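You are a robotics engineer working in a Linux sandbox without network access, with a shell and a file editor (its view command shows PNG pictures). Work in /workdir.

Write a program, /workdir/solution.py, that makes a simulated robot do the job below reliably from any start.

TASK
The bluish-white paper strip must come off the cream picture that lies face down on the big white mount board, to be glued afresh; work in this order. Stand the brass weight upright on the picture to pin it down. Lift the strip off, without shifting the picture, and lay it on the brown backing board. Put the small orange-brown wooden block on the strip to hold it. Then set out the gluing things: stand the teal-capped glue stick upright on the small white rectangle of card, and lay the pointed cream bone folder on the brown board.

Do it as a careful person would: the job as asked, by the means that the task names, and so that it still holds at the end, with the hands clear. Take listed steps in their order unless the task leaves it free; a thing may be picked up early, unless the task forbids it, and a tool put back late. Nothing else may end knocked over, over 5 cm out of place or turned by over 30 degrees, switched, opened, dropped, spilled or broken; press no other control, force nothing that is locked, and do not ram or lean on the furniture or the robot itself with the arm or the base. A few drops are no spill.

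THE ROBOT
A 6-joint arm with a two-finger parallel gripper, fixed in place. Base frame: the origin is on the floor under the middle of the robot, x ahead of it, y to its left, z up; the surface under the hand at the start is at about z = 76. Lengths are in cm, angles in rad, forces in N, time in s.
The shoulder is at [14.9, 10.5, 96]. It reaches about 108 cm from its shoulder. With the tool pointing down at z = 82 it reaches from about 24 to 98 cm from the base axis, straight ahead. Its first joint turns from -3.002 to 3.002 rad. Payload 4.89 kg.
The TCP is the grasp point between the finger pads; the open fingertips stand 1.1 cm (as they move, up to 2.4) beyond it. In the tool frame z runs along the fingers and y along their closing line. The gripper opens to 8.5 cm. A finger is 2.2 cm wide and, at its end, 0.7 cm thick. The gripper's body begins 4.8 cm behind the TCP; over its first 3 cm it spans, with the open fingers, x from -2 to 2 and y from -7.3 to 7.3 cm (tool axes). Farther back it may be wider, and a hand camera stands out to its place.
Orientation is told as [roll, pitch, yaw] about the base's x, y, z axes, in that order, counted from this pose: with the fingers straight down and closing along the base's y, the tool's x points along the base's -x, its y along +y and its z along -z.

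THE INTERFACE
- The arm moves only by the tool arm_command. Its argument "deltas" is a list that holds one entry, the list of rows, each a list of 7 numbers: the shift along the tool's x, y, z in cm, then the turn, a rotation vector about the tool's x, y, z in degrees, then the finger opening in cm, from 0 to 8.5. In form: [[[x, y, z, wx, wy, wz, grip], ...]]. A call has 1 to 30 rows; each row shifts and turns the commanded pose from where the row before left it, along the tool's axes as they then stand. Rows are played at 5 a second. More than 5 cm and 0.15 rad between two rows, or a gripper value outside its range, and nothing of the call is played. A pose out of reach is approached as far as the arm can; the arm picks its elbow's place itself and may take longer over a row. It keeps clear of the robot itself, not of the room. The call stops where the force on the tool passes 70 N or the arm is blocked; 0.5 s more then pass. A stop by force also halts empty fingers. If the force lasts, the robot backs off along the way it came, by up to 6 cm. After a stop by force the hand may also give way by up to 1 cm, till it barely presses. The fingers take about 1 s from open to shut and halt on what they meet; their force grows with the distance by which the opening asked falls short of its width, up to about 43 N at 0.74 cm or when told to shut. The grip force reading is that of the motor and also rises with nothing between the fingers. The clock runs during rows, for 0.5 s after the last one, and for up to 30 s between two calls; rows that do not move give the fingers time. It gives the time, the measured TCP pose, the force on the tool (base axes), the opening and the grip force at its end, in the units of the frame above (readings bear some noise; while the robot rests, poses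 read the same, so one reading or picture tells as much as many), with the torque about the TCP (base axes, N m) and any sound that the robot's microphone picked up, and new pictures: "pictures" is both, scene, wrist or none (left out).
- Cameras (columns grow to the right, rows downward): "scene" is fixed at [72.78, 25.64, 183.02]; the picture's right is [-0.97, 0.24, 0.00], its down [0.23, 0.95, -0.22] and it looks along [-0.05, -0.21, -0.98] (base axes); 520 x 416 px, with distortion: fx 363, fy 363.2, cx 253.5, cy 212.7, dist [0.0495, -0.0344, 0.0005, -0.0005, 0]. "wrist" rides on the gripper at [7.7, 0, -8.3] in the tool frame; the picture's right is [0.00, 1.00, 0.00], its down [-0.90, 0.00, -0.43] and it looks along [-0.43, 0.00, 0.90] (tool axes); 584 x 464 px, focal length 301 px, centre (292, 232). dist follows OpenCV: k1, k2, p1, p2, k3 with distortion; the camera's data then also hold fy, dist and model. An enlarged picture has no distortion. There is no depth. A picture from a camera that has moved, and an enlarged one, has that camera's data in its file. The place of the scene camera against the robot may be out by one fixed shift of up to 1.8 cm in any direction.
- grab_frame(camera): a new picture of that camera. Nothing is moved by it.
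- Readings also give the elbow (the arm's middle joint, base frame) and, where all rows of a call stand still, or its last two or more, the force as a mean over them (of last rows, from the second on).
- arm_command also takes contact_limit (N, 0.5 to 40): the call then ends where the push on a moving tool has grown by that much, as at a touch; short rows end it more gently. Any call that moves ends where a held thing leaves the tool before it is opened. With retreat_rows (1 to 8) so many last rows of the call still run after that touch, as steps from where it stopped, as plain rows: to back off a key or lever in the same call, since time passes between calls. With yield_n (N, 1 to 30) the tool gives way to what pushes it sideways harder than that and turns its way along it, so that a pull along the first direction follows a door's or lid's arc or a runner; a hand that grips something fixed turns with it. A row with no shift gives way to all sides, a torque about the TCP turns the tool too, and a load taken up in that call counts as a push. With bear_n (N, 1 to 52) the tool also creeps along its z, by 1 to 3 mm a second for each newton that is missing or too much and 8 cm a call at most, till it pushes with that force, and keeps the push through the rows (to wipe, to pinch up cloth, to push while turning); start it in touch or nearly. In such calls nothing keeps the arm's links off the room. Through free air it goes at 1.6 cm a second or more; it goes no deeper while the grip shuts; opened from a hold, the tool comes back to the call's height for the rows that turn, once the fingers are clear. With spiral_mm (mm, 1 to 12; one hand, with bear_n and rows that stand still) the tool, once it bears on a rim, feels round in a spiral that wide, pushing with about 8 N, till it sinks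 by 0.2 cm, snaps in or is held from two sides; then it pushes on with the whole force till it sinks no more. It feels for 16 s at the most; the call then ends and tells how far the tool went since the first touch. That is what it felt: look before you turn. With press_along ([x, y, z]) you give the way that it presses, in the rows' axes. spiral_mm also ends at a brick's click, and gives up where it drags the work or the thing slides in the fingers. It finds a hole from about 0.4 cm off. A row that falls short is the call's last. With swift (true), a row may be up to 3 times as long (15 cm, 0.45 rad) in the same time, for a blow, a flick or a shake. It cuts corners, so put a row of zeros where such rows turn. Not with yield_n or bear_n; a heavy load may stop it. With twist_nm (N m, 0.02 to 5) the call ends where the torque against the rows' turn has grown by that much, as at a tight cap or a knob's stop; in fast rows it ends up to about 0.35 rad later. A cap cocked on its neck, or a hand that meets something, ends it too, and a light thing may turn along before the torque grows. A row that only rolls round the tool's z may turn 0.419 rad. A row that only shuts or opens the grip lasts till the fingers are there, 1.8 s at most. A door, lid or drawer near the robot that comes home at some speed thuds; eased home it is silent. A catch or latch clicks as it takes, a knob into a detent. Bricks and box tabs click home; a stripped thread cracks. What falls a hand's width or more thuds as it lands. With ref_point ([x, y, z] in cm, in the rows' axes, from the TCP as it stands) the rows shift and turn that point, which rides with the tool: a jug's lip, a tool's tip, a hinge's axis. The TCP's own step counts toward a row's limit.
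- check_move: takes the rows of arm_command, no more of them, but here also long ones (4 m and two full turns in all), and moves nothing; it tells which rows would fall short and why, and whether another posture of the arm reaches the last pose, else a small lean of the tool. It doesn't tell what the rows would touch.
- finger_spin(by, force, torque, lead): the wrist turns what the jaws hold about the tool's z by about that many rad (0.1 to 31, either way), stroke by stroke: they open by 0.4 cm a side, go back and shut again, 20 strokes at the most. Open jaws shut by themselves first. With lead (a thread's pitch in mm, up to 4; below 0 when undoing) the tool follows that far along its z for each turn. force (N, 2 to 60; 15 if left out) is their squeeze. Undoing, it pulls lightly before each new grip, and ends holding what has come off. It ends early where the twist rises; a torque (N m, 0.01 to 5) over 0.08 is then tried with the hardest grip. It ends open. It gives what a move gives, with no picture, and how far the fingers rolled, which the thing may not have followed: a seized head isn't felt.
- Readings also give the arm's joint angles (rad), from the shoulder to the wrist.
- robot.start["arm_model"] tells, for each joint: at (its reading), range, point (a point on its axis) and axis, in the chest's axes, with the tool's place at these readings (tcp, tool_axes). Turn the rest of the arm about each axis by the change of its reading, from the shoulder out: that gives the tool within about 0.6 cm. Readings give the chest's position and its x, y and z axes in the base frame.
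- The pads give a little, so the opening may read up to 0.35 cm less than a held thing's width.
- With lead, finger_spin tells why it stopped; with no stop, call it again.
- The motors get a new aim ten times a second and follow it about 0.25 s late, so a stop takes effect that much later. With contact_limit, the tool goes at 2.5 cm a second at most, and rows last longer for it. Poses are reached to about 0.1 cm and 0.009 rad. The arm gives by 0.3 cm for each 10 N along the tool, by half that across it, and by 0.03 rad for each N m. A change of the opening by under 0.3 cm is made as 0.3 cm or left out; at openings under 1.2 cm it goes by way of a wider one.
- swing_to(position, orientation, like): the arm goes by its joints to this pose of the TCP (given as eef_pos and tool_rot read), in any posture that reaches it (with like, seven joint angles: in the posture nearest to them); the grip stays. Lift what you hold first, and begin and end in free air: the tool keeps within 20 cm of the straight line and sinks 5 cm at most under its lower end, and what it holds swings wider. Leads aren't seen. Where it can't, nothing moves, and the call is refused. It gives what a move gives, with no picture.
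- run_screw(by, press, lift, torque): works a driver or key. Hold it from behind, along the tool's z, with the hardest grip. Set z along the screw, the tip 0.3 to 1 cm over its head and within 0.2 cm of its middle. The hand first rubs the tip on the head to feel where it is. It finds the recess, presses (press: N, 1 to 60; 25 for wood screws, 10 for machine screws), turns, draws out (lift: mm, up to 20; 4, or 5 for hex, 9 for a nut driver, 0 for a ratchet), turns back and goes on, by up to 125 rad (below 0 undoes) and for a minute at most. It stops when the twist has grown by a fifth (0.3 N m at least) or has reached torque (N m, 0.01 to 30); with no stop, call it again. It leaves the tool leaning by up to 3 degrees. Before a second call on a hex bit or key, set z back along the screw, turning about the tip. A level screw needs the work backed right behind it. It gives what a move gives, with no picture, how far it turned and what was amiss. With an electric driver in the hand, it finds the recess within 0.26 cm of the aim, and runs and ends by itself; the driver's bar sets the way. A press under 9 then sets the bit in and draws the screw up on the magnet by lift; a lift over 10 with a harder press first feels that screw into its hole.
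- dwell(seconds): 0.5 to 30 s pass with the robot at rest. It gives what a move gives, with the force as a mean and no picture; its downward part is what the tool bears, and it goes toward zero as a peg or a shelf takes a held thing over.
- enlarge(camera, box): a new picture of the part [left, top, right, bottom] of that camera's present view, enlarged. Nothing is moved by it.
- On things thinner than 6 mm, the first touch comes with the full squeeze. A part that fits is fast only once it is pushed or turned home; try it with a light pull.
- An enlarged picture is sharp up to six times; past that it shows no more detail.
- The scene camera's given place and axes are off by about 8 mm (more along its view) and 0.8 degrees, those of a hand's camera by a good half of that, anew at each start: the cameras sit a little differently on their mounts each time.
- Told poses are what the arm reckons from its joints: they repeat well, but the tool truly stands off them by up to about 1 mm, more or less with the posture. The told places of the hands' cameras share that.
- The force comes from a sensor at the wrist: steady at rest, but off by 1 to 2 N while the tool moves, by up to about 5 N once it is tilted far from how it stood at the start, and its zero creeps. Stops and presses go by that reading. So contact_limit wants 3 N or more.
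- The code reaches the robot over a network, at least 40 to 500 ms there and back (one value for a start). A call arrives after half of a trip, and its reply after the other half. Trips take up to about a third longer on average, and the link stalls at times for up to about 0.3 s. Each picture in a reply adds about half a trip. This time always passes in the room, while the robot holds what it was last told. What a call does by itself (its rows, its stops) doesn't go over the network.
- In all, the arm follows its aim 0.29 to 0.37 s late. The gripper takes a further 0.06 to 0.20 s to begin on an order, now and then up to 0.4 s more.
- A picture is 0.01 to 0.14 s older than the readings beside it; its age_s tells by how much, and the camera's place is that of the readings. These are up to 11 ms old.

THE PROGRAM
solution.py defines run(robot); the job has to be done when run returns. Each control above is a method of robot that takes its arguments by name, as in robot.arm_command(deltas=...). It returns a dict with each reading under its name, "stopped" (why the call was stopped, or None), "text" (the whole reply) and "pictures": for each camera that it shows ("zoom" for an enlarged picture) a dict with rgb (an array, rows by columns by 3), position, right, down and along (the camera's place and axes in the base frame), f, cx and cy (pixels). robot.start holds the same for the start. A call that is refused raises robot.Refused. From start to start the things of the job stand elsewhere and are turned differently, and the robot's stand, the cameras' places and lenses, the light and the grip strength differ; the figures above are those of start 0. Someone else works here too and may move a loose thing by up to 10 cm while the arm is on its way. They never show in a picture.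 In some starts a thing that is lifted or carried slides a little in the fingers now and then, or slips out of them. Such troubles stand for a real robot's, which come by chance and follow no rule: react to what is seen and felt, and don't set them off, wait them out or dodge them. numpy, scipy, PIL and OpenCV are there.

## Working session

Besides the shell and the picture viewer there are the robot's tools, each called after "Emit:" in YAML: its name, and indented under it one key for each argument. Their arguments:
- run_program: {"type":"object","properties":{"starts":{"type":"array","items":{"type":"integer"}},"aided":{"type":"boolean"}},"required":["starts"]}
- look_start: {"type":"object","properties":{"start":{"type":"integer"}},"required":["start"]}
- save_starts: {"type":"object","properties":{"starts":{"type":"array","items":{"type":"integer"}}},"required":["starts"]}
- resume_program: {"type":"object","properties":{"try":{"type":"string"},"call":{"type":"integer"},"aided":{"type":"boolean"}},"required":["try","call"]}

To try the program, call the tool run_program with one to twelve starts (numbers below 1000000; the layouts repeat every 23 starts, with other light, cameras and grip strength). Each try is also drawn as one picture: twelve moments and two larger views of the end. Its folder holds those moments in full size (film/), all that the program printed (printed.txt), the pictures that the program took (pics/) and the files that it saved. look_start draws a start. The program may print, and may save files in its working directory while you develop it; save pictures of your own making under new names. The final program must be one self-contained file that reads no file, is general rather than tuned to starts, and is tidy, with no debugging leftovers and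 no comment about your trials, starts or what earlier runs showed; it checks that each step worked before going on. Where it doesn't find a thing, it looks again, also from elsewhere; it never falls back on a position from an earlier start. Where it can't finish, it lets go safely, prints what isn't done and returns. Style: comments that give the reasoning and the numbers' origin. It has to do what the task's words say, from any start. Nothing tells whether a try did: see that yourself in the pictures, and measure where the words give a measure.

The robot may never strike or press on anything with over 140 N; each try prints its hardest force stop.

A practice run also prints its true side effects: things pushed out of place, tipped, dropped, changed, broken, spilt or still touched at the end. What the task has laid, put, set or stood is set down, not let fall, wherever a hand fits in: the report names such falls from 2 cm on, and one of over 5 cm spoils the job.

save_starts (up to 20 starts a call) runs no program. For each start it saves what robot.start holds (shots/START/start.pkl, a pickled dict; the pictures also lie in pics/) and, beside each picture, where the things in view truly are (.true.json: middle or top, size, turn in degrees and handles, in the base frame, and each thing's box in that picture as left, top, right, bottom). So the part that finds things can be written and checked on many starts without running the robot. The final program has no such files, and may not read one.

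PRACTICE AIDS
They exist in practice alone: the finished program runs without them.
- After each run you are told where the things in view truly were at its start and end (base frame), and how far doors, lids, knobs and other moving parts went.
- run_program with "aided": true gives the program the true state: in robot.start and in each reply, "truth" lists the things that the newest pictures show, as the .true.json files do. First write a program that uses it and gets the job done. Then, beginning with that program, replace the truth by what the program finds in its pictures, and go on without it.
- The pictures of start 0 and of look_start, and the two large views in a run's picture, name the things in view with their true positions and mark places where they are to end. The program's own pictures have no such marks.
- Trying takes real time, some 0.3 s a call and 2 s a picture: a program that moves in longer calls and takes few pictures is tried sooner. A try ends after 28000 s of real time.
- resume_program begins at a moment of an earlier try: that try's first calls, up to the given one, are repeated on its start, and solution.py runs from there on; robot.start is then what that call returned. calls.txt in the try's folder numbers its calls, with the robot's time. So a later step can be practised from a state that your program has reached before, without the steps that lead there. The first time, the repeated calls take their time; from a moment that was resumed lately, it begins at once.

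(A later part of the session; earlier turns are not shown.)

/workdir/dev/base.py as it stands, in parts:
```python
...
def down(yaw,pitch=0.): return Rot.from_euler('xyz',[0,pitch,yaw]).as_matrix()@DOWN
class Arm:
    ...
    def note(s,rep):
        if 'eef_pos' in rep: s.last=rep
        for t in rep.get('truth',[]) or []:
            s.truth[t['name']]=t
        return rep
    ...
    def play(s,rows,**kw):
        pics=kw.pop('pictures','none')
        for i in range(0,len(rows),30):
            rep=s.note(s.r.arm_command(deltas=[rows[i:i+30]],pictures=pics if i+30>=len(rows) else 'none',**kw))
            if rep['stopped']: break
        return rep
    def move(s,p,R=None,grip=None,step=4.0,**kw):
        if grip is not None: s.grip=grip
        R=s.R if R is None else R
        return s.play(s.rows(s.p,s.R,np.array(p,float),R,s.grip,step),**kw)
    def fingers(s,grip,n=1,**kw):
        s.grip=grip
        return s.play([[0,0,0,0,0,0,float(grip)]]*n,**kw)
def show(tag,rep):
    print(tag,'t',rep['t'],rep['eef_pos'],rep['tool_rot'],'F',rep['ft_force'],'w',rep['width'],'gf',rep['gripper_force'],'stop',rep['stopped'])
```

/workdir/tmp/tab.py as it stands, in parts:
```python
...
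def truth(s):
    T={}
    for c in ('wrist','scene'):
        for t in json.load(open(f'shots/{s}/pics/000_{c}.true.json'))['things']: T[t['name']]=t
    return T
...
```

Emit:
run_program:
  starts: [0]
  aided: true

```text
start 0: the program ran to its end; ended at 15 s after 8 calls; force stops 0; side effects: none; picture: runs/003_start0/film.png
truly, at the start (base frame, cm): brass paper weight middle [68.5, -2.3, 78.2], turned 161.0 degrees; watercolour picture middle [87.5, -27.0, 76.1], its own corners [[96.3, -40.8, 76.2], [95.2, -12.6, 76.2], [78.8, -13.2, 76.2], [79.9, -41.5, 76.2]], 100% lying open; picture's paper strip middle [80.7, -27.5, 76.2], its own corners [[84.2, -42.1, 76.3], [81.9, -12.5, 76.3], [77.2, -12.8, 76.2], [79.5, -42.5, 76.2]], 100% lying open; brown backing board middle [88.5, 28.7, 76.1], turned -102.0 degrees; pine offcut middle [65.4, -20.0, 76.7], turned -49.0 degrees; glue stick middle [61.0, -11.3, 80.8], turned 128.0 degrees; mount board offcut middle [51.2, -33.9, 76.1], turned -21.0 degrees; bone folder middle [66.3, -33.6, 76.3], turned -163.0 degrees; green pencil middle [49.5, -11.5, 76.4], turned 74.0 degrees; left turn button middle [59.7, 3.1, 79.2], turned to 0.0 degrees (shut 0.0, open 90.0); far turn button middle [46.0, 20.9, 79.2], turned to 0.0 degrees (shut 0.0, open 90.0)
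truly, at the end (base frame, cm): brass paper weight middle [68.5, -2.3, 78.2], turned 161.0 degrees; watercolour picture middle [87.5, -27.0, 76.1], its own corners [[96.3, -40.8, 76.2], [95.2, -12.6, 76.2], [78.8, -13.2, 76.2], [79.9, -41.5, 76.2]], 100% lying open; picture's paper strip middle [80.7, -27.5, 76.2], its own corners [[84.2, -42.1, 76.3], [81.9, -12.5, 76.3], [77.2, -12.8, 76.2], [79.5, -42.5, 76.2]], 100% lying open; brown backing board middle [88.5, 28.7, 76.1], turned -102.0 degrees; pine offcut middle [65.4, -20.0, 76.7], turned -49.0 degrees; glue stick middle [61.0, -11.3, 80.8], turned 128.0 degrees; mount board offcut middle [51.2, -33.9, 76.1], turned -21.0 degrees; bone folder middle [66.3, -33.6, 76.3], turned -163.0 degrees; left turn button middle [59.7, 3.1, 79.2], turned to 0.0 degrees (shut 0.0, open 90.0); green pencil middle [49.5, -11.5, 76.4], turned 74.0 degrees; white mount board middle [87.4, -26.8, 76.1], turned 92.0 degrees; filler sheet middle [58.5, 22.1, 78.5], its own corners [[68.0, 6.6, 78.5], [68.0, 37.6, 78.5], [49.0, 37.6, 78.5], [49.0, 6.6, 78.5]], 100% lying open; white window mat middle [58.5, 22.1, 78.4], turned 90.0 degrees; near turn button middle [70.9, 23.3, 79.2], turned to 0.0 degrees (shut 0.0, open 90.0); pine picture frame middle [58.5, 22.1, 77.5], turned 90.0 degrees; far turn button middle [46.0, 20.9, 79.2], turned to 0.0 degrees (shut 0.0, open 90.0)
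truly, parts that move: left turn button turns from 0 (shut) to 90 (open) degrees: 0 at the start, 0 to 0 on the way, 0 at the end; far turn button turns from 0 (shut) to 90 (open) degrees: 0 at the start, 0 to 0 on the way, 0 at the end; near turn button turns from 0 (shut) to 90 (open) degrees: 0 at the start, 0 to 0 on the way, 0 at the end
78.8, -13.2, 76.2], [79.9, -41.5, 76.2]], 'lies_open': 1.0}, {'name': "picture's paper strip", 'centre': [80.7, -27.5, 76.2], 'corners': [[77.2, -12.8, 76.2], [79.5, -42.5, 76.2], [84.2, -42.1, 76.3], [81.9, -12.5, 76.3]], 'top_z': 76.3, 'own_corners': [[84.2, -42.1, 76.3], [81.9, -12.5, 76.3], [77.2, -12.8, 76.2], [79.5, -42.5, 76.2]], 'lies_open': 1.0}, {'name': 'brown backing board', 'centre': [88.5, 28.7, 76.1], 'size': [36.5, 23.4, 0.3], 'yaw': -102.0, 'tilt': 0, 'foot_top_z': [76.0, 76.3]}, {'name': 'pine offcut', 'centre': [65.4, -20.0, 76.7], 'size': [7.5, 2.0, 1.4], 'yaw': -49.0, 'tilt': 0, 'foot_top_z': [76.0, 77.4]}, {'name': 'glue stick', 'centre': [61.0, -11.3, 80.8], 'size': [2.5, 2.4, 9.7], 'yaw': 128.0, 'tilt': 0, 'foot_top_z': [76.0, 85.7]}, {'name': 'mount board offcut', 'centre': [51.2, -33.9, 76.1], 'size': [8.0, 17.0, 0.1], 'yaw': -21.0, 'tilt': 0, 'foot_top_z': [76.0, 76.1]}, {'name': 'bone folder', 'centre': [66.3, -33.6, 76.3], 'size': [15.1, 2.2, 0.6], 'yaw': -163.0, 'tilt': 0, 'foot_top_z': [76.0, 76.6]}, {'name': 'left turn button', 'centre': [59.7, 3.1, 79.2], 'handles': [[60.2, 3.1, 79.4]], 'moves': 'turns', 'axis': [0.0, 0.0, 1.0], 'pivot': [58.5, 3.1, 79.0], 'now': 0.0, 'shut_open': [0.0, 90.0]}, {'name': 'green pencil', 'centre': [49.5, -11.5, 76.4], 'size': [17.0, 0.8, 0.7], 'yaw': 74.0, 'tilt': 0, 'foot_top_z': [76.0, 76.7]}, {'name': 'white mount board', 'centre': [87.4, -26.8, 76.1], 'size': [36.5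, 23.4, 0.1], 'yaw': 92.0, 'tilt': 0, 'foot_top_z': [76.0, 76.1]}, {'name': 'filler sheet', 'centre': [58.5, 22.1, 78.5], 'corners': [[49.0, 37.6, 78.5], [49.0, 6.6, 78.5], [68.0, 6.6, 78.5], [68.0, 37.6, 78.5]], 'top_z': 78.6, 'own_corners': [[68.0, 6.6, 78.5], [68.0, 37.6, 78.5], [49.0, 37.6, 78.5], [49.0, 6.6, 78.5]], 'lies_open': 1.0}, {'name': 'white window mat', 'centre': [58.5, 22.1, 78.4], 'size': [36.5, 23.4, 0.1], 'yaw': 90.0, 'tilt': 0, 'foot_top_z': [78.3, 78.5]}, {'name': 'near turn button', 'centre': [70.9, 23.3, 79.2], 'handles': [[70.9, 23.8, 79.4]], 'moves': 'turns', 'axis': [0.0, 0.0, 1.0], 'pivot': [70.9, 22.1, 79.0], 'now': 0.0, 'shut_open': [0.0, 90.0]}, {'name': 'pine picture frame', 'centre': [58.5, 22.1, 77.5], 'size': [39.2, 26.1, 3.0], 'yaw': 90.0, 'tilt': 0, 'foot_top_z': [76.0, 79.0]}, {'name': 'far turn button', 'centre': [46.0, 20.9, 79.2], 'handles': [[46.0, 20.4, 79.4]], 'moves': 'turns', 'axis': [0.0, 0.0, 1.0], 'pivot': [46.0, 22.1, 79.0], 'now': 0.0, 'shut_open': [0.0, 90.0]}], 'pictures': {}}
```

```bash
cd /workdir; ls -R runs/003_start0; cat runs/003_start0/calls.txt | cut -c1-300; cut -c1-700 runs/003_start0/printed.txt
```

```text
runs/003_start0:
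calls.txt
film
film.png
pics
printed.txt
solution.py

runs/003_start0/film:
00_0s.png
01_0s.png
02_3s.png
03_3s.png
04_3s.png
05_9s.png
06_9s.png
07_14s.png
08_14s.png
09_14s.png
10_15s.png
11_15s.png

runs/003_start0/pics:
000_scene.json
000_scene.png
000_wrist.json
000_wrist.png
001_scene.json
001_scene.png
001_wrist.json
001_wrist.png
002_wrist.json
002_wrist.png
003_zoom.json
003_zoom.png
004_wrist.json
004_wrist.png
005_wrist.json
005_wrist.png
008_wrist.json
008_wrist.png
1 2.9 s arm_command
2 4.4 s arm_command
3 4.5 s enlarge
4 7.8 s arm_command
5 9.1 s arm_command
6 12.4 s arm_command
7 14.4 s arm_command
8 14.6 s check_move
['brass paper weight', 'watercolour picture', "picture's paper strip", 'brown backing board', 'pine offcut', 'glue stick', 'mount board offcut', 'bone folder', 'green pencil', 'left turn button', 'far turn button']
t: 2.9
eef_pos: [80.65, -27.52, 98.04]
tool_rot: [0.0, 0.002, 0.002]
ft_force: [0.1, 0.4, -0.3]
ft_torque: [-0.05, -0.02, -0.01]
width: 8.53
gripper_force: 0.1
joint angles: [-0.522, 0.768, 0.0, 0.915, 1.679, 1.571, -0.524]
elbow: [31.91, -14.1, 126.61]
joints allow a turn about the tool's z of: [3.491, -2.443]
chest position: [-0.0, -0.02, 96.0]
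chest axes: [[1.0, 0.0, 0.0], [0.0, 1.0, 0.0], [0.0, 0.0, 1.0]]
dict_keys(['stopped', 'text', 't', 'eef_pos', 'tool_rot', 'ft_force', 'ft_torque', 'width', 'gripper_force', 'joint angles', 'elbow', "joints allow a turn about the tool's z of", 'chest position', 'chest axes', 'truth', 'pictures'])
low t 4.4 [80.69, -27.58, 85.99] [0.0, 0.0, 0.002] F [0.8, -0.2, 0.0] w 8.53 gf 0.1 stop None
2.80 times; it has an f, cx and cy of its own
{'position': array([ 72.78,  25.64, 183.02]), 'right': array([-0.9718,  0.2357,  0.    ]), 'down': array([ 0.23  ,  0.9484, -0.2184]), 'along': array([-0.0515, -0.2122, -0.9759]), 'f': 1017.5, 'cx': 464.4, 'cy': 424.7, 'age_s': 0.106, 'rgb': (417, 520, 3)}
low t 7.8 [80.72, -27.53, 87.99] [-0.002, -0.002, 1.567] F [0.5, 0.2, -0.8] w 8.53 gf 0.0 stop None
low t 9.1 [80.76, -19.39, 82.0] [0.0, -0.002, 1.567] F [0.4, 0.0, -0.6] w 2.96 gf 0.1 stop None
low t 12.4 [80.65, -27.45, 94.91] [-0.004, 0.004, 0.0] F [0.2, 0.2, 0.0] w 8.53 gf 0.0 stop None
low t 14.4 [66.05, -7.99, 91.97] [-0.002, -0.004, 0.002] F [0.6, 0.0, 0.1] w 8.53 gf 0.0 stop None
{'stopped': None, 'text': 'would fall short: row 1 (row 1: joint 3 at its end (1 is at the shoulder); short by 10.1 cm and 0.0 rad; no clear posture reaches the last pose from here)', 'would fall short': 'row 1 (row 1: joint 3 at its end (1 is at the shoulder); short by 10.1 cm and 0.0 rad; no clear posture reaches the last pose from here)', 'truth': [{'name': 'brass paper weight', 'centre': [68.5, -2.3, 78.2], 'size': [5.0, 5.0, 4.4], 'yaw': 161.0, 'tilt': 0, 'foot_top_z': [76.0, 80.4]}, {'name': 'watercolour picture', 'centre': [87.5, -27.0, 76.1], 'corners': [[78.8, -13.2, 76.2], [79.9, -41.5, 76.2], [96.3, -40.8, 76.2], [95.2, -12.6, 76.2]], 'top_z': 76.2, 'own_corners': [[96.3, -40.8, 7
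```

```bash
cd /workdir; cat > tmp/mont.py <<'E'
import sys
from PIL import Image, ImageDraw
out=sys.argv[1]; cols=int(sys.argv[2]); sc=float(sys.argv[3]); fs=sys.argv[4:]
ims=[Image.open(f).convert('RGB') for f in fs]
W=int(max(i.width for i in ims)*sc);H=int(max(i.height for i in ims)*sc)
m=Image.new('RGB',(W*cols,H*((len(ims)+cols-1)//cols)))
for k,(i,f) in enumerate(zip(ims,fs)):
    i=i.resize((int(i.width*sc),int(i.height*sc)),Image.LANCZOS); ImageDraw.Draw(i).text((3,3),'/'.join(f.split('/')[-3:])[-40:],fill=(255,0,255))
    m.paste(i,((k%cols)*W,(k//cols)*H))
m.save(out)
E
p=runs/003_start0/pics; python3 tmp/mont.py tmp/m.png 3 1 $p/001_wrist.png $p/002_wrist.png $p/003_zoom.png $p/004_wrist.png $p/005_wrist.png $p/008_wrist.png
```

```text
(no output)
```

View /workdir/tmp/m.png

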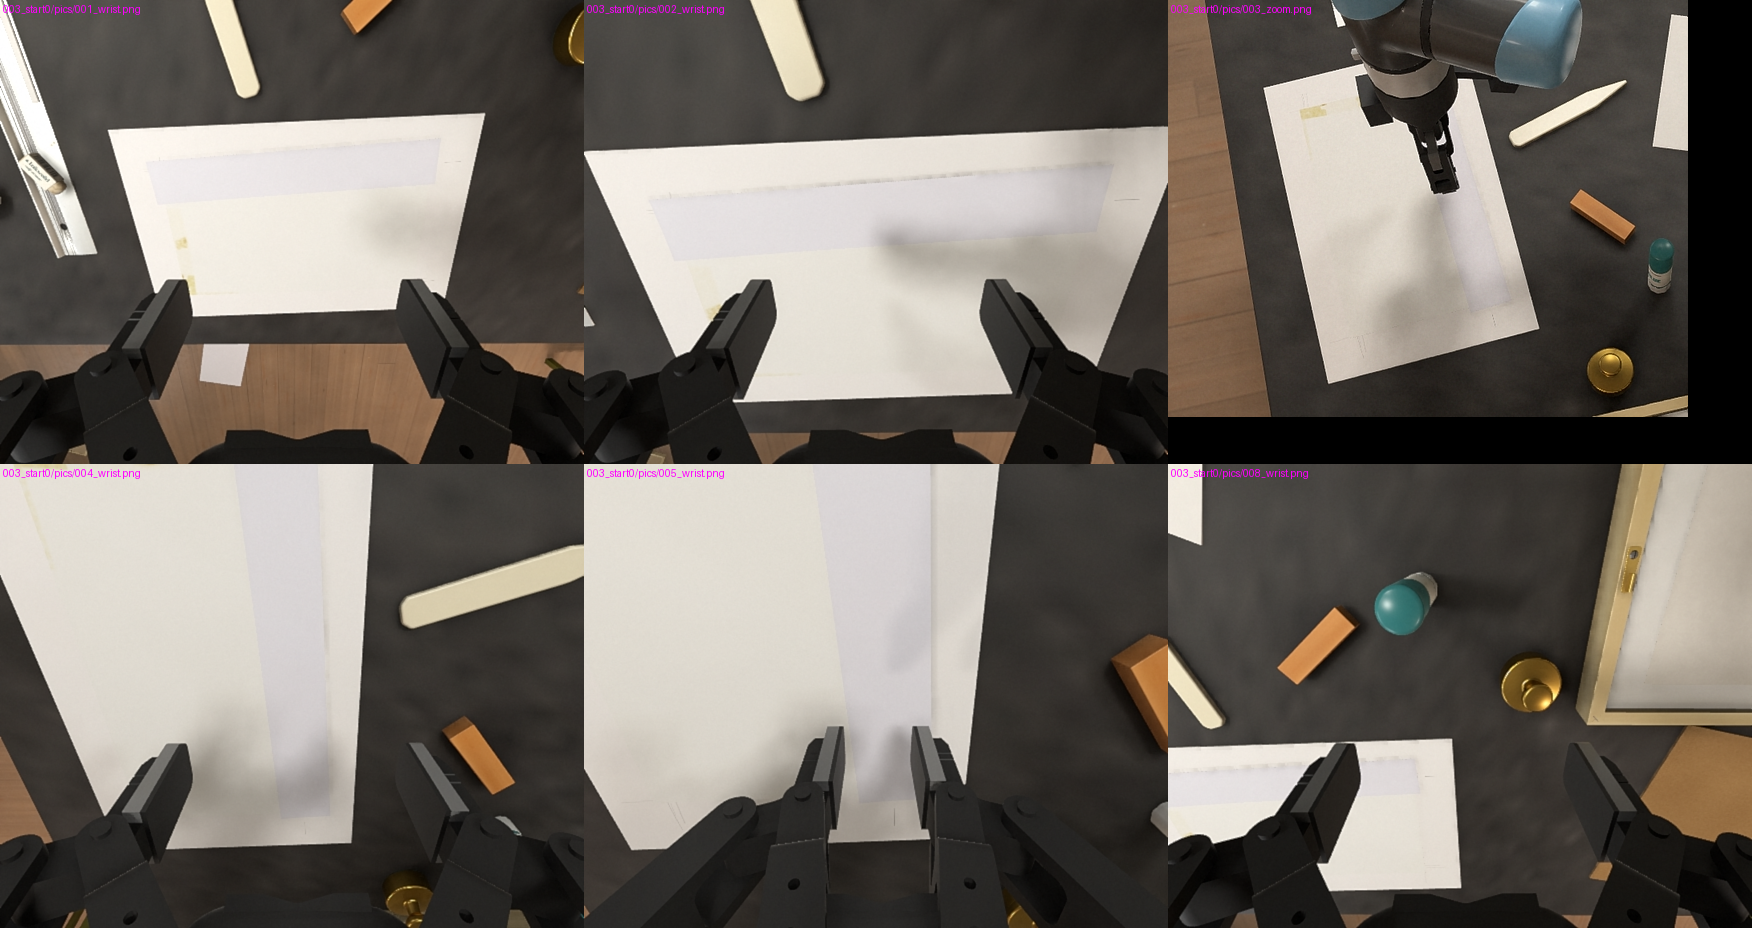

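```bash
cd /workdir; cat > dev/e2.py <<'E'
def run(robot):
    a=Arm(robot); T=a.truth
    W=np.array(T['brass paper weight']['centre']); P=np.array(T['watercolour picture']['centre']); S=np.array(T["picture's paper strip"]['centre'])
    # finger length against opening
    a.move([38,-15,82],down(0))
    for g in (8.5,6.5,5,4,3,2,0):
        a.fingers(g); a.move([38,-15,79.0],down(0)); 
        rep=a.move([38,-15,76.5],down(0),step=0.1,contact_limit=3); show('touch %.1f'%g,rep)
        rep=robot.dwell(seconds=0.5); a.note(rep); show('   dwell',rep)
        a.move([38,-15,80.0],down(0))
    a.move([38,-15,95],down(0),grip=8.5)
    a.move([W[0]+6,W[1]-3,95],down(0))
    a.move([W[0]+2,W[1]-3,86],down(np.pi/2-0.3,0.0))
    a.move([W[0],W[1],90],down(np.pi/2),grip=7)
    a.move([W[0],W[1],78.6],down(np.pi/2),contact_limit=8,pictures='wrist')
    rep=a.fingers(0,pictures='wrist'); show('grip',rep)
    a.move([W[0],W[1],90]); rep=a.note(robot.dwell(seconds=0.5)); show('lifted',rep)
    a.move([P[0]+0.5,P[1],90],down(0)); a.move([P[0]+0.5,P[1],79.6],down(0))
    rep=a.move([P[0]+0.5,P[1],78.],down(0),step=0.1,contact_limit=4); show('set',rep)
    a.fingers(7); a.move([P[0]+0.5,P[1],90],down(0),pictures='wrist')
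    a.move([S[0],S[1],90],down(0.07),grip=4)
    rep=a.move([S[0],S[1],79.2],down(0.07),pictures='wrist'); show('above',rep)
E
cat dev/base.py dev/e2.py > solution.py
```

```text
(no output)
```

Emit:
run_program:
  starts: [0]
  aided: true

```text
start 0: the program ran to its end; ended at 81 s after 51 calls; force stops 0; side effects: none; picture: runs/004_start0/film.png
truly, at the start (base frame, cm): brass paper weight middle [68.5, -2.3, 78.2], turned 161.0 degrees; watercolour picture middle [87.5, -27.0, 76.1], its own corners [[96.3, -40.8, 76.2], [95.2, -12.6, 76.2], [78.8, -13.2, 76.2], [79.9, -41.5, 76.2]], 100% lying open; picture's paper strip middle [80.7, -27.5, 76.2], its own corners [[84.2, -42.1, 76.3], [81.9, -12.5, 76.3], [77.2, -12.8, 76.2], [79.5, -42.5, 76.2]], 100% lying open; brown backing board middle [88.5, 28.7, 76.1], turned -102.0 degrees; pine offcut middle [65.4, -20.0, 76.7], turned -49.0 degrees; glue stick middle [61.0, -11.3, 80.8], turned 128.0 degrees; mount board offcut middle [51.2, -33.9, 76.1], turned -21.0 degrees; bone folder middle [66.3, -33.6, 76.3], turned -163.0 degrees; green pencil middle [49.5, -11.5, 76.4], turned 74.0 degrees; left turn button middle [59.7, 3.1, 79.2], turned to 0.0 degrees (shut 0.0, open 90.0); far turn button middle [46.0, 20.9, 79.2], turned to 0.0 degrees (shut 0.0, open 90.0)
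truly, at the end (base frame, cm): brass paper weight middle [88.1, -27.0, 78.2], turned 63.0 degrees; watercolour picture middle [87.5, -27.0, 76.1], its own corners [[96.5, -40.7, 76.2], [95.0, -12.5, 76.2], [78.6, -13.3, 76.2], [80.1, -41.6, 76.2]], 100% lying open; picture's paper strip middle [80.7, -27.6, 76.2], its own corners [[84.4, -42.2, 76.3], [81.7, -12.6, 76.2], [77.0, -13.0, 76.2], [79.8, -42.6, 76.2]], 100% lying open; brown backing board middle [88.5, 28.7, 76.1], turned -102.0 degrees; pine offcut middle [65.4, -20.0, 76.7], turned -49.0 degrees; glue stick middle [61.0, -11.3, 80.8], turned 128.0 degrees; mount board offcut middle [51.2, -33.9, 76.1], turned -21.0 degrees; bone folder middle [66.3, -33.6, 76.3], turned -163.0 degrees; white mount board middle [87.4, -26.8, 76.1], turned 92.0 degrees; aluminium ruler middle [67.8, -53.3, 76.4], turned 92.0 degrees; third length of tape middle [83.6, -59.2, 77.5], its own corners [[85.1, -60.1, 76.1], [82.0, -59.0, 76.1], [81.9, -59.1, 79.0], [85.0, -60.0, 79.0]], 18% lying open; opened tape roll middle [82.9, -61.4, 77.5], turned 90.0 degrees; green pencil middle [49.5, -11.5, 76.4], turned 74.0 degrees; left turn button middle [59.7, 3.1, 79.2], turned to 0.0 degrees (shut 0.0, open 90.0)
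truly, parts that move: left turn button turns from 0 (shut) to 90 (open) degrees: 0 at the start, 0 to 0 on the way, 0 at the end; far turn button turns from 0 (shut) to 90 (open) degrees: 0 at the start, 0 to 0 on the way, 0 at the end; near turn button turns from 0 (shut) to 90 (open) degrees: 0 at the start, 0 to 0 on the way, 0 at the end
 by as much as was asked; the commanded pose now lies on the row's line, as far along as the tool got
   dwell t 17.4 [38.04, -14.97, 77.74] [0.0, -0.002, 0.002] F [0.3, 0.0, 0.7] w 6.51 gf 0.2 stop None
touch 5.0 t 23.2 [38.07, -15.02, 78.09] [-0.002, 0.004, 0.002] F [0.2, -0.8, 0.9] w 5.04 gf 0.0 stop stopped in row 12: the force on the tool changed by as much as was asked; the commanded pose now lies on the row's line, as far along as the tool got
   dwell t 24.3 [38.07, -15.02, 78.09] [-0.002, 0.004, 0.002] F [0.2, -0.4, 0.7] w 5.04 gf 0.1 stop None
touch 4.0 t 29.7 [37.98, -15.1, 78.23] [-0.002, 0.002, 0.0] F [0.2, 0.2, 0.8] w 4.03 gf 0.0 stop stopped in row 10: the force on the tool changed by as much as was asked; the commanded pose now lies on the row's line, as far along as the tool got
   dwell t 30.7 [37.98, -15.1, 78.23] [-0.002, 0.002, 0.0] F [0.2, -0.2, 0.6] w 4.03 gf 0.1 stop None
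touch 3.0 t 35.9 [37.97, -15.02, 78.35] [-0.004, 0.002, 0.0] F [0.1, -0.2, 0.8] w 3.04 gf 0.4 stop stopped in row 9: the force on the tool changed by as much as was asked; the commanded pose now lies on the row's line, as far along as the tool got
   dwell t 37.0 [37.97, -15.02, 78.35] [-0.004, 0.002, 0.001] F [0.1, -0.3, 0.2] w 3.04 gf 0.0 stop None
touch 2.0 t 42.1 [37.99, -14.98, 78.41] [-0.004, 0.007, 0.002] F [-0.4, 0.6, 1.4] w 2.04 gf 0.0 stop stopped in row 8: the force on the tool changed by as much as was asked; the commanded pose now lies on the row's line, as far along as the tool got
   dwell t 43.2 [38.0, -14.98, 78.42] [-0.005, 0.007, 0.0] F [0.4, -0.3, 0.1] w 2.04 gf 0.0 stop None
touch 0.0 t 48.4 [37.91, -15.03, 78.4] [0.004, 0.003, 0.0] F [0.4, 0.4, 0.3] w 0.0 gf 31.7 stop stopped in row 8: the force on the tool changed by as much as was asked; the commanded pose now lies on the row's line, as far along as the tool got
   dwell t 49.5 [37.92, -15.03, 78.4] [0.004, 0.003, 0.0] F [0.2, 0.9, 0.2] w 0.0 gf 31.0 stop None
grip t 65.7 [68.49, -2.29, 78.55] [0.0, 0.002, 1.571] F [0.2, 0.0, 0.1] w 5.0 gf 41.8 stop None
lifted t 68.1 [68.53, -2.32, 89.93] [0.0, 0.002, 1.571] F [0.3, 0.3, -3.9] w 4.96 gf 40.2 stop None
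set t 76.0 [88.01, -26.97, 78.71] [-0.003, 0.002, 0.002] F [0.0, 0.0, -1.8] w 4.96 gf 39.5 stop stopped in row 14: the force on the tool changed by as much as was asked; the commanded pose now lies on the row's line, as far along as the tool got
above t 81.2 [80.69, -27.55, 79.18] [0.0, 0.002, 0.068] F [-0.1, 0.0, 0.1] w 3.99 gf 0.0 stop None
```

```bash
cd /workdir; cut -c1-110 runs/004_start0/printed.txt | head -5; tail -12 runs/004_start0/calls.txt; p=runs/004_start0/pics; ls $p/*.png;  python3 tmp/mont.py tmp/m.png 2 1 $(ls $p/*wrist.png | tail -4)
cat > dev/e3.py <<'E'
def run(robot):
    a=Arm(robot); a.grip=4.0
    p=a.p
    rep=a.move([p[0],p[1],77.5],step=0.1,contact_limit=3); show('touch',rep)
    rep=a.play([[0,0,0,0,0,0,4.0]]*5,bear_n=5); show('bear',rep); print(rep['text'][:200])
    rep=a.play([[0,0,0,0,0,0,g] for g in (3.5,3,2.5,2)],bear_n=5,pictures='wrist'); show('half',rep)
    rep=a.play([[0,0,0,0,0,0,g] for g in (1.5,1,0.5,0,0,0)],bear_n=5,pictures='wrist'); show('shut',rep); print(rep['text'][:200])
    a.grip=0
    rep=a.move(a.p+[0,0,2],step=0.5,pictures='wrist'); show('up',rep)
    rep=a.move(a.p+[0,0,8],step=1,pictures='both'); show('up',rep)
    print(a.truth["picture's paper strip"])
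E
cat dev/base.py dev/e3.py > solution.py
```

```text
touch 8.5 t 8.6 [37.94, -15.05, 77.05] [0.0, 0.0, 0.002] F [-0.2, 0.5, 0.4] w 8.53 gf 0.1 stop stopped in row 
   dwell t 9.7 [37.95, -15.05, 77.06] [0.0, 0.0, 0.002] F [-0.3, 0.2, 0.7] w 8.53 gf 0.3 stop None
touch 6.5 t 16.3 [38.04, -14.97, 77.74] [0.0, -0.002, 0.002] F [0.2, -0.2, 0.6] w 6.51 gf 0.1 stop stopped in 
   dwell t 17.4 [38.04, -14.97, 77.74] [0.0, -0.002, 0.002] F [0.3, 0.0, 0.7] w 6.51 gf 0.2 stop None
touch 5.0 t 23.2 [38.07, -15.02, 78.09] [-0.002, 0.004, 0.002] F [0.2, -0.8, 0.9] w 5.04 gf 0.0 stop stopped i
40 58.4 s arm_command
41 63.6 s arm_command
42 65.7 s arm_command
43 67.0 s arm_command
44 68.1 s dwell
45 71.4 s arm_command
46 72.6 s arm_command
47 76.0 s arm_command
48 77.3 s arm_command
49 78.6 s arm_command
50 79.9 s arm_command
51 81.2 s arm_command
runs/004_start0/pics/000_scene.png
runs/004_start0/pics/000_wrist.png
runs/004_start0/pics/049_wrist.png
runs/004_start0/pics/051_wrist.png
runs/004_start0/pics/060_wrist.png
runs/004_start0/pics/062_wrist.png
```

View /workdir/tmp/m.png

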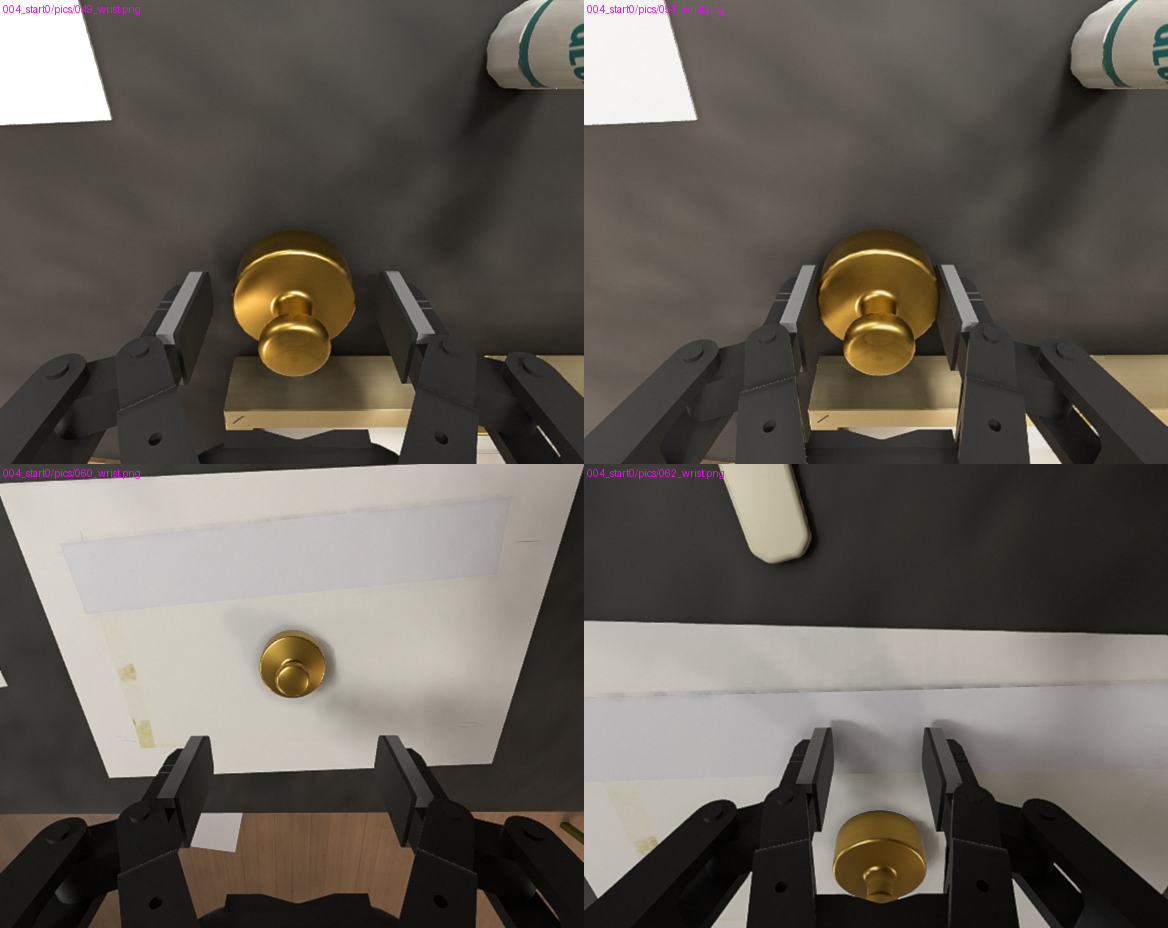

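Emit:
resume_program:
  try: "004_start0"
  call: 51
  aided: true

```text
start 0: the program ran to its end; ended at 94 s after 6 calls; force stops 0; side effects: strip is still touched; picture: runs/005_start0/film.png
truly, at the start (base frame, cm): brass paper weight middle [68.5, -2.3, 78.2], turned 161.0 degrees; watercolour picture middle [87.5, -27.0, 76.1], its own corners [[96.3, -40.8, 76.2], [95.2, -12.6, 76.2], [78.8, -13.2, 76.2], [79.9, -41.5, 76.2]], 100% lying open; picture's paper strip middle [80.7, -27.5, 76.2], its own corners [[84.2, -42.1, 76.3], [81.9, -12.5, 76.3], [77.2, -12.8, 76.2], [79.5, -42.5, 76.2]], 100% lying open; brown backing board middle [88.5, 28.7, 76.1], turned -102.0 degrees; pine offcut middle [65.4, -20.0, 76.7], turned -49.0 degrees; glue stick middle [61.0, -11.3, 80.8], turned 128.0 degrees; mount board offcut middle [51.2, -33.9, 76.1], turned -21.0 degrees; bone folder middle [66.3, -33.6, 76.3], turned -163.0 degrees; green pencil middle [49.5, -11.5, 76.4], turned 74.0 degrees; left turn button middle [59.7, 3.1, 79.2], turned to 0.0 degrees (shut 0.0, open 90.0); far turn button middle [46.0, 20.9, 79.2], turned to 0.0 degrees (shut 0.0, open 90.0)
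truly, at the end (base frame, cm): brass paper weight middle [88.1, -27.0, 78.2], turned 62.0 degrees; watercolour picture middle [87.5, -27.0, 76.1], its own corners [[96.4, -40.8, 76.2], [95.0, -12.5, 76.2], [78.7, -13.3, 76.2], [80.0, -41.6, 76.2]], 100% lying open; picture's paper strip middle [80.7, -27.5, 81.7], its own corners [[83.7, -36.2, 76.2], [82.2, -18.6, 76.2], [77.6, -18.9, 76.3], [79.1, -36.6, 76.2]], 66% lying open; brown backing board middle [88.5, 28.7, 76.1], turned -102.0 degrees; pine offcut middle [65.4, -20.0, 76.7], turned -49.0 degrees; glue stick middle [61.0, -11.3, 80.8], turned 128.0 degrees; mount board offcut middle [51.2, -33.9, 76.1], turned -21.0 degrees; bone folder middle [66.3, -33.6, 76.3], turned -163.0 degrees; white mount board middle [87.4, -26.8, 76.1], turned 92.0 degrees; aluminium ruler middle [67.8, -53.3, 76.4], turned 92.0 degrees; green pencil middle [49.5, -11.5, 76.4], turned 74.0 degrees; left turn button middle [59.7, 3.1, 79.2], turned to 0.0 degrees (shut 0.0, open 90.0)
truly, parts that move: left turn button turns from 0 (shut) to 90 (open) degrees: 0 at the start, 0 to 0 on the way, 0 at the end; far turn button turns from 0 (shut) to 90 (open) degrees: 0 at the start, 0 to 0 on the way, 0 at the end; near turn button turns from 0 (shut) to 90 (open) degrees: 0 at the start, 0 to 0 on the way, 0 at the end
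touch t 83.8 [80.7, -27.53, 78.49] [0.0, 0.002, 0.068] F [0.4, -0.1, 1.1] w 3.99 gf 0.1 stop stopped in row 10: the force on the tool changed by as much as was asked; the commanded pose now lies on the row's line, as far along as the tool got
bear t 85.5 [80.71, -27.53, 78.48] [0.0, 0.002, 0.068] F [-0.6, 0.0, 4.3] w 3.99 gf 0.1 stop None
t: 85.5
eef_pos: [80.71, -27.53, 78.48]
tool_rot: [0.0, 0.002, 0.068]
ft_force: [-0.6, 0.0, 4.3]
mean force: [-0.52, 0.19, 4.34]
ft_torque: [0.07, 0.06, -0.01]
width: 3.99
gripper_force: 0.1
joint ang
half t 87.7 [80.71, -27.53, 78.63] [0.0, 0.006, 0.068] F [-0.8, 1.1, 6.3] w 1.95 gf 1.8 stop None
shut t 90.5 [80.7, -27.6, 78.62] [-0.002, 0.0, 0.068] F [-0.6, 0.8, 4.5] w 0.17 gf 42.6 stop None
t: 90.5
eef_pos: [80.7, -27.6, 78.62]
tool_rot: [-0.002, 0.0, 0.068]
ft_force: [-0.6, 0.8, 4.5]
mean force: [-0.09, 0.52, 4.8]
ft_torque: [-0.03, 0.05, 0.01]
width: 0.17
gripper_force: 42.6
joint angl
up t 92.0 [80.71, -27.51, 80.39] [-0.002, 0.002, 0.068] F [0.1, 0.3, -0.8] w 0.17 gf 42.6 stop None
up t 94.2 [80.71, -27.54, 88.4] [-0.002, 0.002, 0.068] F [-0.3, 0.3, -0.5] w 0.17 gf 42.7 stop None
{'name': "picture's paper strip", 'centre': [80.7, -27.5, 81.7], 'corners': [[77.6, -18.9, 76.3], [79.1, -36.6, 76.2], [83.7, -36.2, 76.2], [82.2, -18.6, 76.2]], 'top_z': 87.6, 'own_corners': [[83.7, -36.2, 76.2], [82.2, -18.6, 76.2], [77.6, -18.9, 76.3], [79.1, -36.6, 76.2]], 'lies_open': 0.65}
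```

```bash
cd /workdir; p=runs/005_start0/pics; python3 tmp/mont.py tmp/m.png 3 1 $(ls $p/*wrist.png | tail -4) $(ls $p/*scene.png | tail -1) runs/005_start0/film/11*
```

```text
(no output)
```

View /workdir/tmp/m.png

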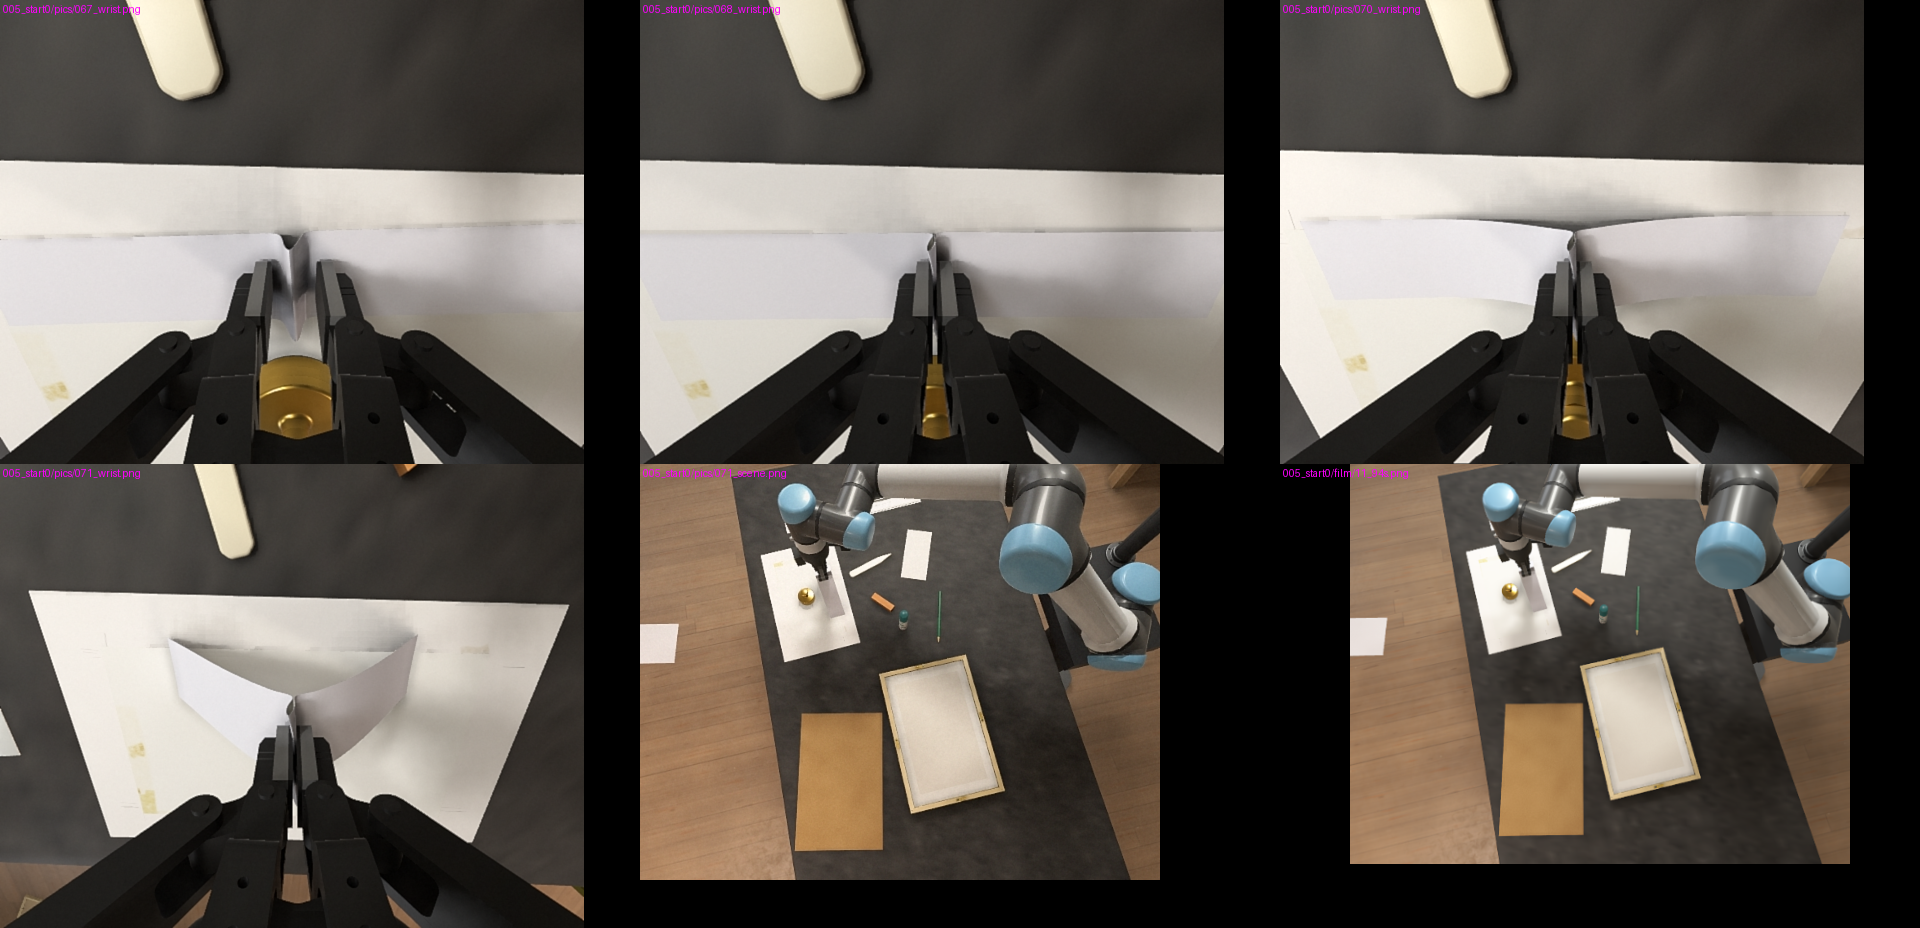

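```bash
cd /workdir; tail -3 runs/005_start0/calls.txt; cat > dev/e4.py <<'E'
def st(a):
    t=a.truth["picture's paper strip"]; print('   ',t['centre'],t['own_corners'],t['top_z'],t['lies_open'])
def run(robot):
    a=Arm(robot); a.grip=0
    rep=a.move(a.p+[0,0,10],step=1.5,pictures='wrist'); show('up',rep); st(a)
    B=np.array([88.5,28.7]); yaw=np.radians(-12)
    rep=a.move([B[0]-2,B[1],98],down(yaw),step=2.5,pictures='wrist'); show('over',rep); st(a)
    for z in (90,86,82,79.5):
        rep=a.move([B[0]-2,B[1],z],down(yaw),step=1,pictures='wrist' if z==82 else 'none'); show('z',rep); st(a)
    rep=a.move([B[0]-2,B[1],77.5],step=0.1,contact_limit=3); show('touch',rep)
    rep=a.play([[0,0,0,0,0,0,g] for g in (1.5,2,3,4,4)],pictures='wrist'); show('open',rep);st(a)
    a.grip=4
    rep=a.move(a.p+[0,0,10],step=1.5,pictures='wrist'); show('up',rep); st(a)
    a.note(robot.dwell(seconds=3))
    rep=a.move(a.p+[0,0,3],step=1.5,pictures='wrist'); show('up',rep); st(a)
E
cat dev/base.py dev/e4.py > solution.py
```

```text
55 90.5 s arm_command
56 92.0 s arm_command
57 94.2 s arm_command
```

Emit:
resume_program:
  try: "005_start0"
  call: 57
  aided: true

```text
start 0: the program ran to its end; ended at 120 s after 11 calls; force stops 0; side effects: none; picture: runs/006_start0/film.png
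truly, at the start (base frame, cm): brass paper weight middle [68.5, -2.3, 78.2], turned 161.0 degrees; watercolour picture middle [87.5, -27.0, 76.1], its own corners [[96.3, -40.8, 76.2], [95.2, -12.6, 76.2], [78.8, -13.2, 76.2], [79.9, -41.5, 76.2]], 100% lying open; picture's paper strip middle [80.7, -27.5, 76.2], its own corners [[84.2, -42.1, 76.3], [81.9, -12.5, 76.3], [77.2, -12.8, 76.2], [79.5, -42.5, 76.2]], 100% lying open; brown backing board middle [88.5, 28.7, 76.1], turned -102.0 degrees; pine offcut middle [65.4, -20.0, 76.7], turned -49.0 degrees; glue stick middle [61.0, -11.3, 80.8], turned 128.0 degrees; mount board offcut middle [51.2, -33.9, 76.1], turned -21.0 degrees; bone folder middle [66.3, -33.6, 76.3], turned -163.0 degrees; green pencil middle [49.5, -11.5, 76.4], turned 74.0 degrees; left turn button middle [59.7, 3.1, 79.2], turned to 0.0 degrees (shut 0.0, open 90.0); far turn button middle [46.0, 20.9, 79.2], turned to 0.0 degrees (shut 0.0, open 90.0)
truly, at the end (base frame, cm): brass paper weight middle [88.1, -27.0, 78.2], turned 62.0 degrees; watercolour picture middle [87.5, -27.0, 76.1], its own corners [[96.4, -40.8, 76.2], [95.0, -12.5, 76.2], [78.7, -13.3, 76.2], [80.0, -41.6, 76.2]], 100% lying open; picture's paper strip middle [86.4, 28.3, 76.4], its own corners [[85.7, 14.4, 76.4], [91.4, 41.3, 76.4], [86.8, 42.2, 76.3], [81.1, 15.4, 76.3]], 100% lying open; brown backing board middle [88.5, 28.7, 76.1], turned -102.0 degrees; pine offcut middle [65.4, -20.0, 76.7], turned -49.0 degrees; glue stick middle [61.0, -11.3, 80.8], turned 128.0 degrees; mount board offcut middle [51.2, -33.9, 76.1], turned -21.0 degrees; bone folder middle [66.3, -33.6, 76.3], turned -163.0 degrees; filler sheet middle [58.5, 22.1, 78.5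], its own corners [[68.0, 6.6, 78.5], [68.0, 37.6, 78.5], [49.0, 37.6, 78.5], [49.0, 6.6, 78.5]], 100% lying open; white window mat middle [58.5, 22.1, 78.4], turned 90.0 degrees; pine picture frame middle [58.5, 22.1, 77.5], turned 90.0 degrees; right turn button middle [57.3, 41.1, 79.2], turned to 0.0 degrees (shut 0.0, open 90.0); far turn button middle [46.0, 20.9, 79.2], turned to 0.0 degrees (shut 0.0, open 90.0)
truly, parts that move: left turn button turns from 0 (shut) to 90 (open) degrees: 0 at the start, 0 to 0 on the way, 0 at the end; far turn button turns from 0 (shut) to 90 (open) degrees: 0 at the start, 0 to 0 on the way, 0 at the end; near turn button turns from 0 (shut) to 90 (open) degrees: 0 at the start, 0 to 0 on the way, 0 at the end; right turn button turns from 0 (shut) to 90 (open) degrees: 0 at the start, 0 to 0 on the way, 0 at the end
up t 96.4 [80.72, -27.52, 98.41] [-0.002, 0.002, 0.068] F [-0.3, -0.1, -0.4] w 0.17 gf 42.3 stop None
    [80.7, -27.3, 91.5] [[83.6, -35.0, 85.2], [82.3, -18.9, 85.9], [77.6, -19.2, 86.1], [79.0, -35.3, 85.3]] 97.6 0.59
over t 101.7 [86.3, 28.77, 98.13] [0.002, -0.002, -0.204] F [-0.2, -0.3, 0.0] w 0.17 gf 43.1 stop None
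    [86.4, 28.9, 91.2] [[87.0, 20.8, 85.0], [90.3, 36.4, 85.6], [85.7, 37.3, 85.6], [82.4, 21.6, 85.1]] 97.3 0.59
z t 104.2 [86.49, 28.68, 90.07] [0.002, 0.0, -0.211] F [0.4, 0.5, -0.6] w 0.17 gf 42.5 stop None
    [86.6, 28.9, 83.2] [[87.1, 20.8, 76.9], [90.6, 36.6, 77.7], [86.0, 37.5, 77.7], [82.5, 21.6, 77.0]] 89.2 0.61
z t 105.8 [86.5, 28.69, 86.08] [0.002, 0.0, -0.211] F [0.4, 0.5, 0.7] w 0.17 gf 41.9 stop None
    [86.6, 28.7, 80.3] [[86.6, 17.4, 76.3], [91.0, 39.0, 76.4], [86.5, 39.9, 76.3], [82.0, 18.4, 76.3]] 85.2 0.81
z t 107.5 [86.47, 28.67, 81.95] [0.002, 0.0, -0.211] F [-0.7, 0.2, 0.2] w 0.17 gf 42.7 stop None
    [86.6, 28.7, 77.6] [[86.3, 15.8, 76.3], [91.4, 40.7, 76.3], [86.8, 41.6, 76.3], [81.8, 16.7, 76.3]] 81.1 0.93
z t 108.8 [86.5, 28.69, 79.48] [0.002, 0.0, -0.211] F [0.0, 0.1, 0.4] w 0.17 gf 42.8 stop None
    [86.6, 28.7, 76.5] [[86.2, 15.3, 76.4], [91.5, 41.1, 76.4], [86.9, 42.0, 76.3], [81.7, 16.3, 76.3]] 78.7 0.96
touch t 111.4 [86.51, 28.69, 78.79] [0.002, 0.0, -0.211] F [-0.8, -0.2, 1.0] w 0.17 gf 42.4 stop stopped in row 10: the force on the tool changed by as much as was asked; the commanded pose now lies on the row's line, as far along as the tool got
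open t 113.7 [86.51, 28.78, 78.8] [0.0, 0.0, -0.209] F [0.3, 0.4, -0.4] w 4.03 gf 0.0 stop None
    [86.4, 28.3, 76.4] [[85.7, 14.4, 76.4], [91.4, 41.3, 76.4], [86.8, 42.2, 76.3], [81.1, 15.4, 76.3]] 78.0 1.0
up t 115.8 [86.52, 28.78, 88.77] [0.0, 0.0, -0.209] F [0.4, 0.3, -0.8] w 4.03 gf 0.1 stop None
    [86.4, 28.3, 76.4] [[85.7, 14.4, 76.4], [91.4, 41.3, 76.4], [86.8, 42.2, 76.3], [81.1, 15.4, 76.3]] 78.0 1.0
up t 120.4 [86.52, 28.79, 91.72] [0.0, 0.0, -0.208] F [-0.4, 0.0, -0.4] w 4.03 gf 0.0 stop None
    [86.4, 28.3, 76.4] [[85.7, 14.4, 76.4], [91.4, 41.3, 76.4], [86.8, 42.2, 76.3], [81.1, 15.4, 76.3]] 78.0 1.0
```

```bash
cd /workdir; p=runs/006_start0/pics; python3 tmp/mont.py tmp/m.png 3 1 $(ls $p/*wrist.png | tail -6)
```

```text
(no output)
```

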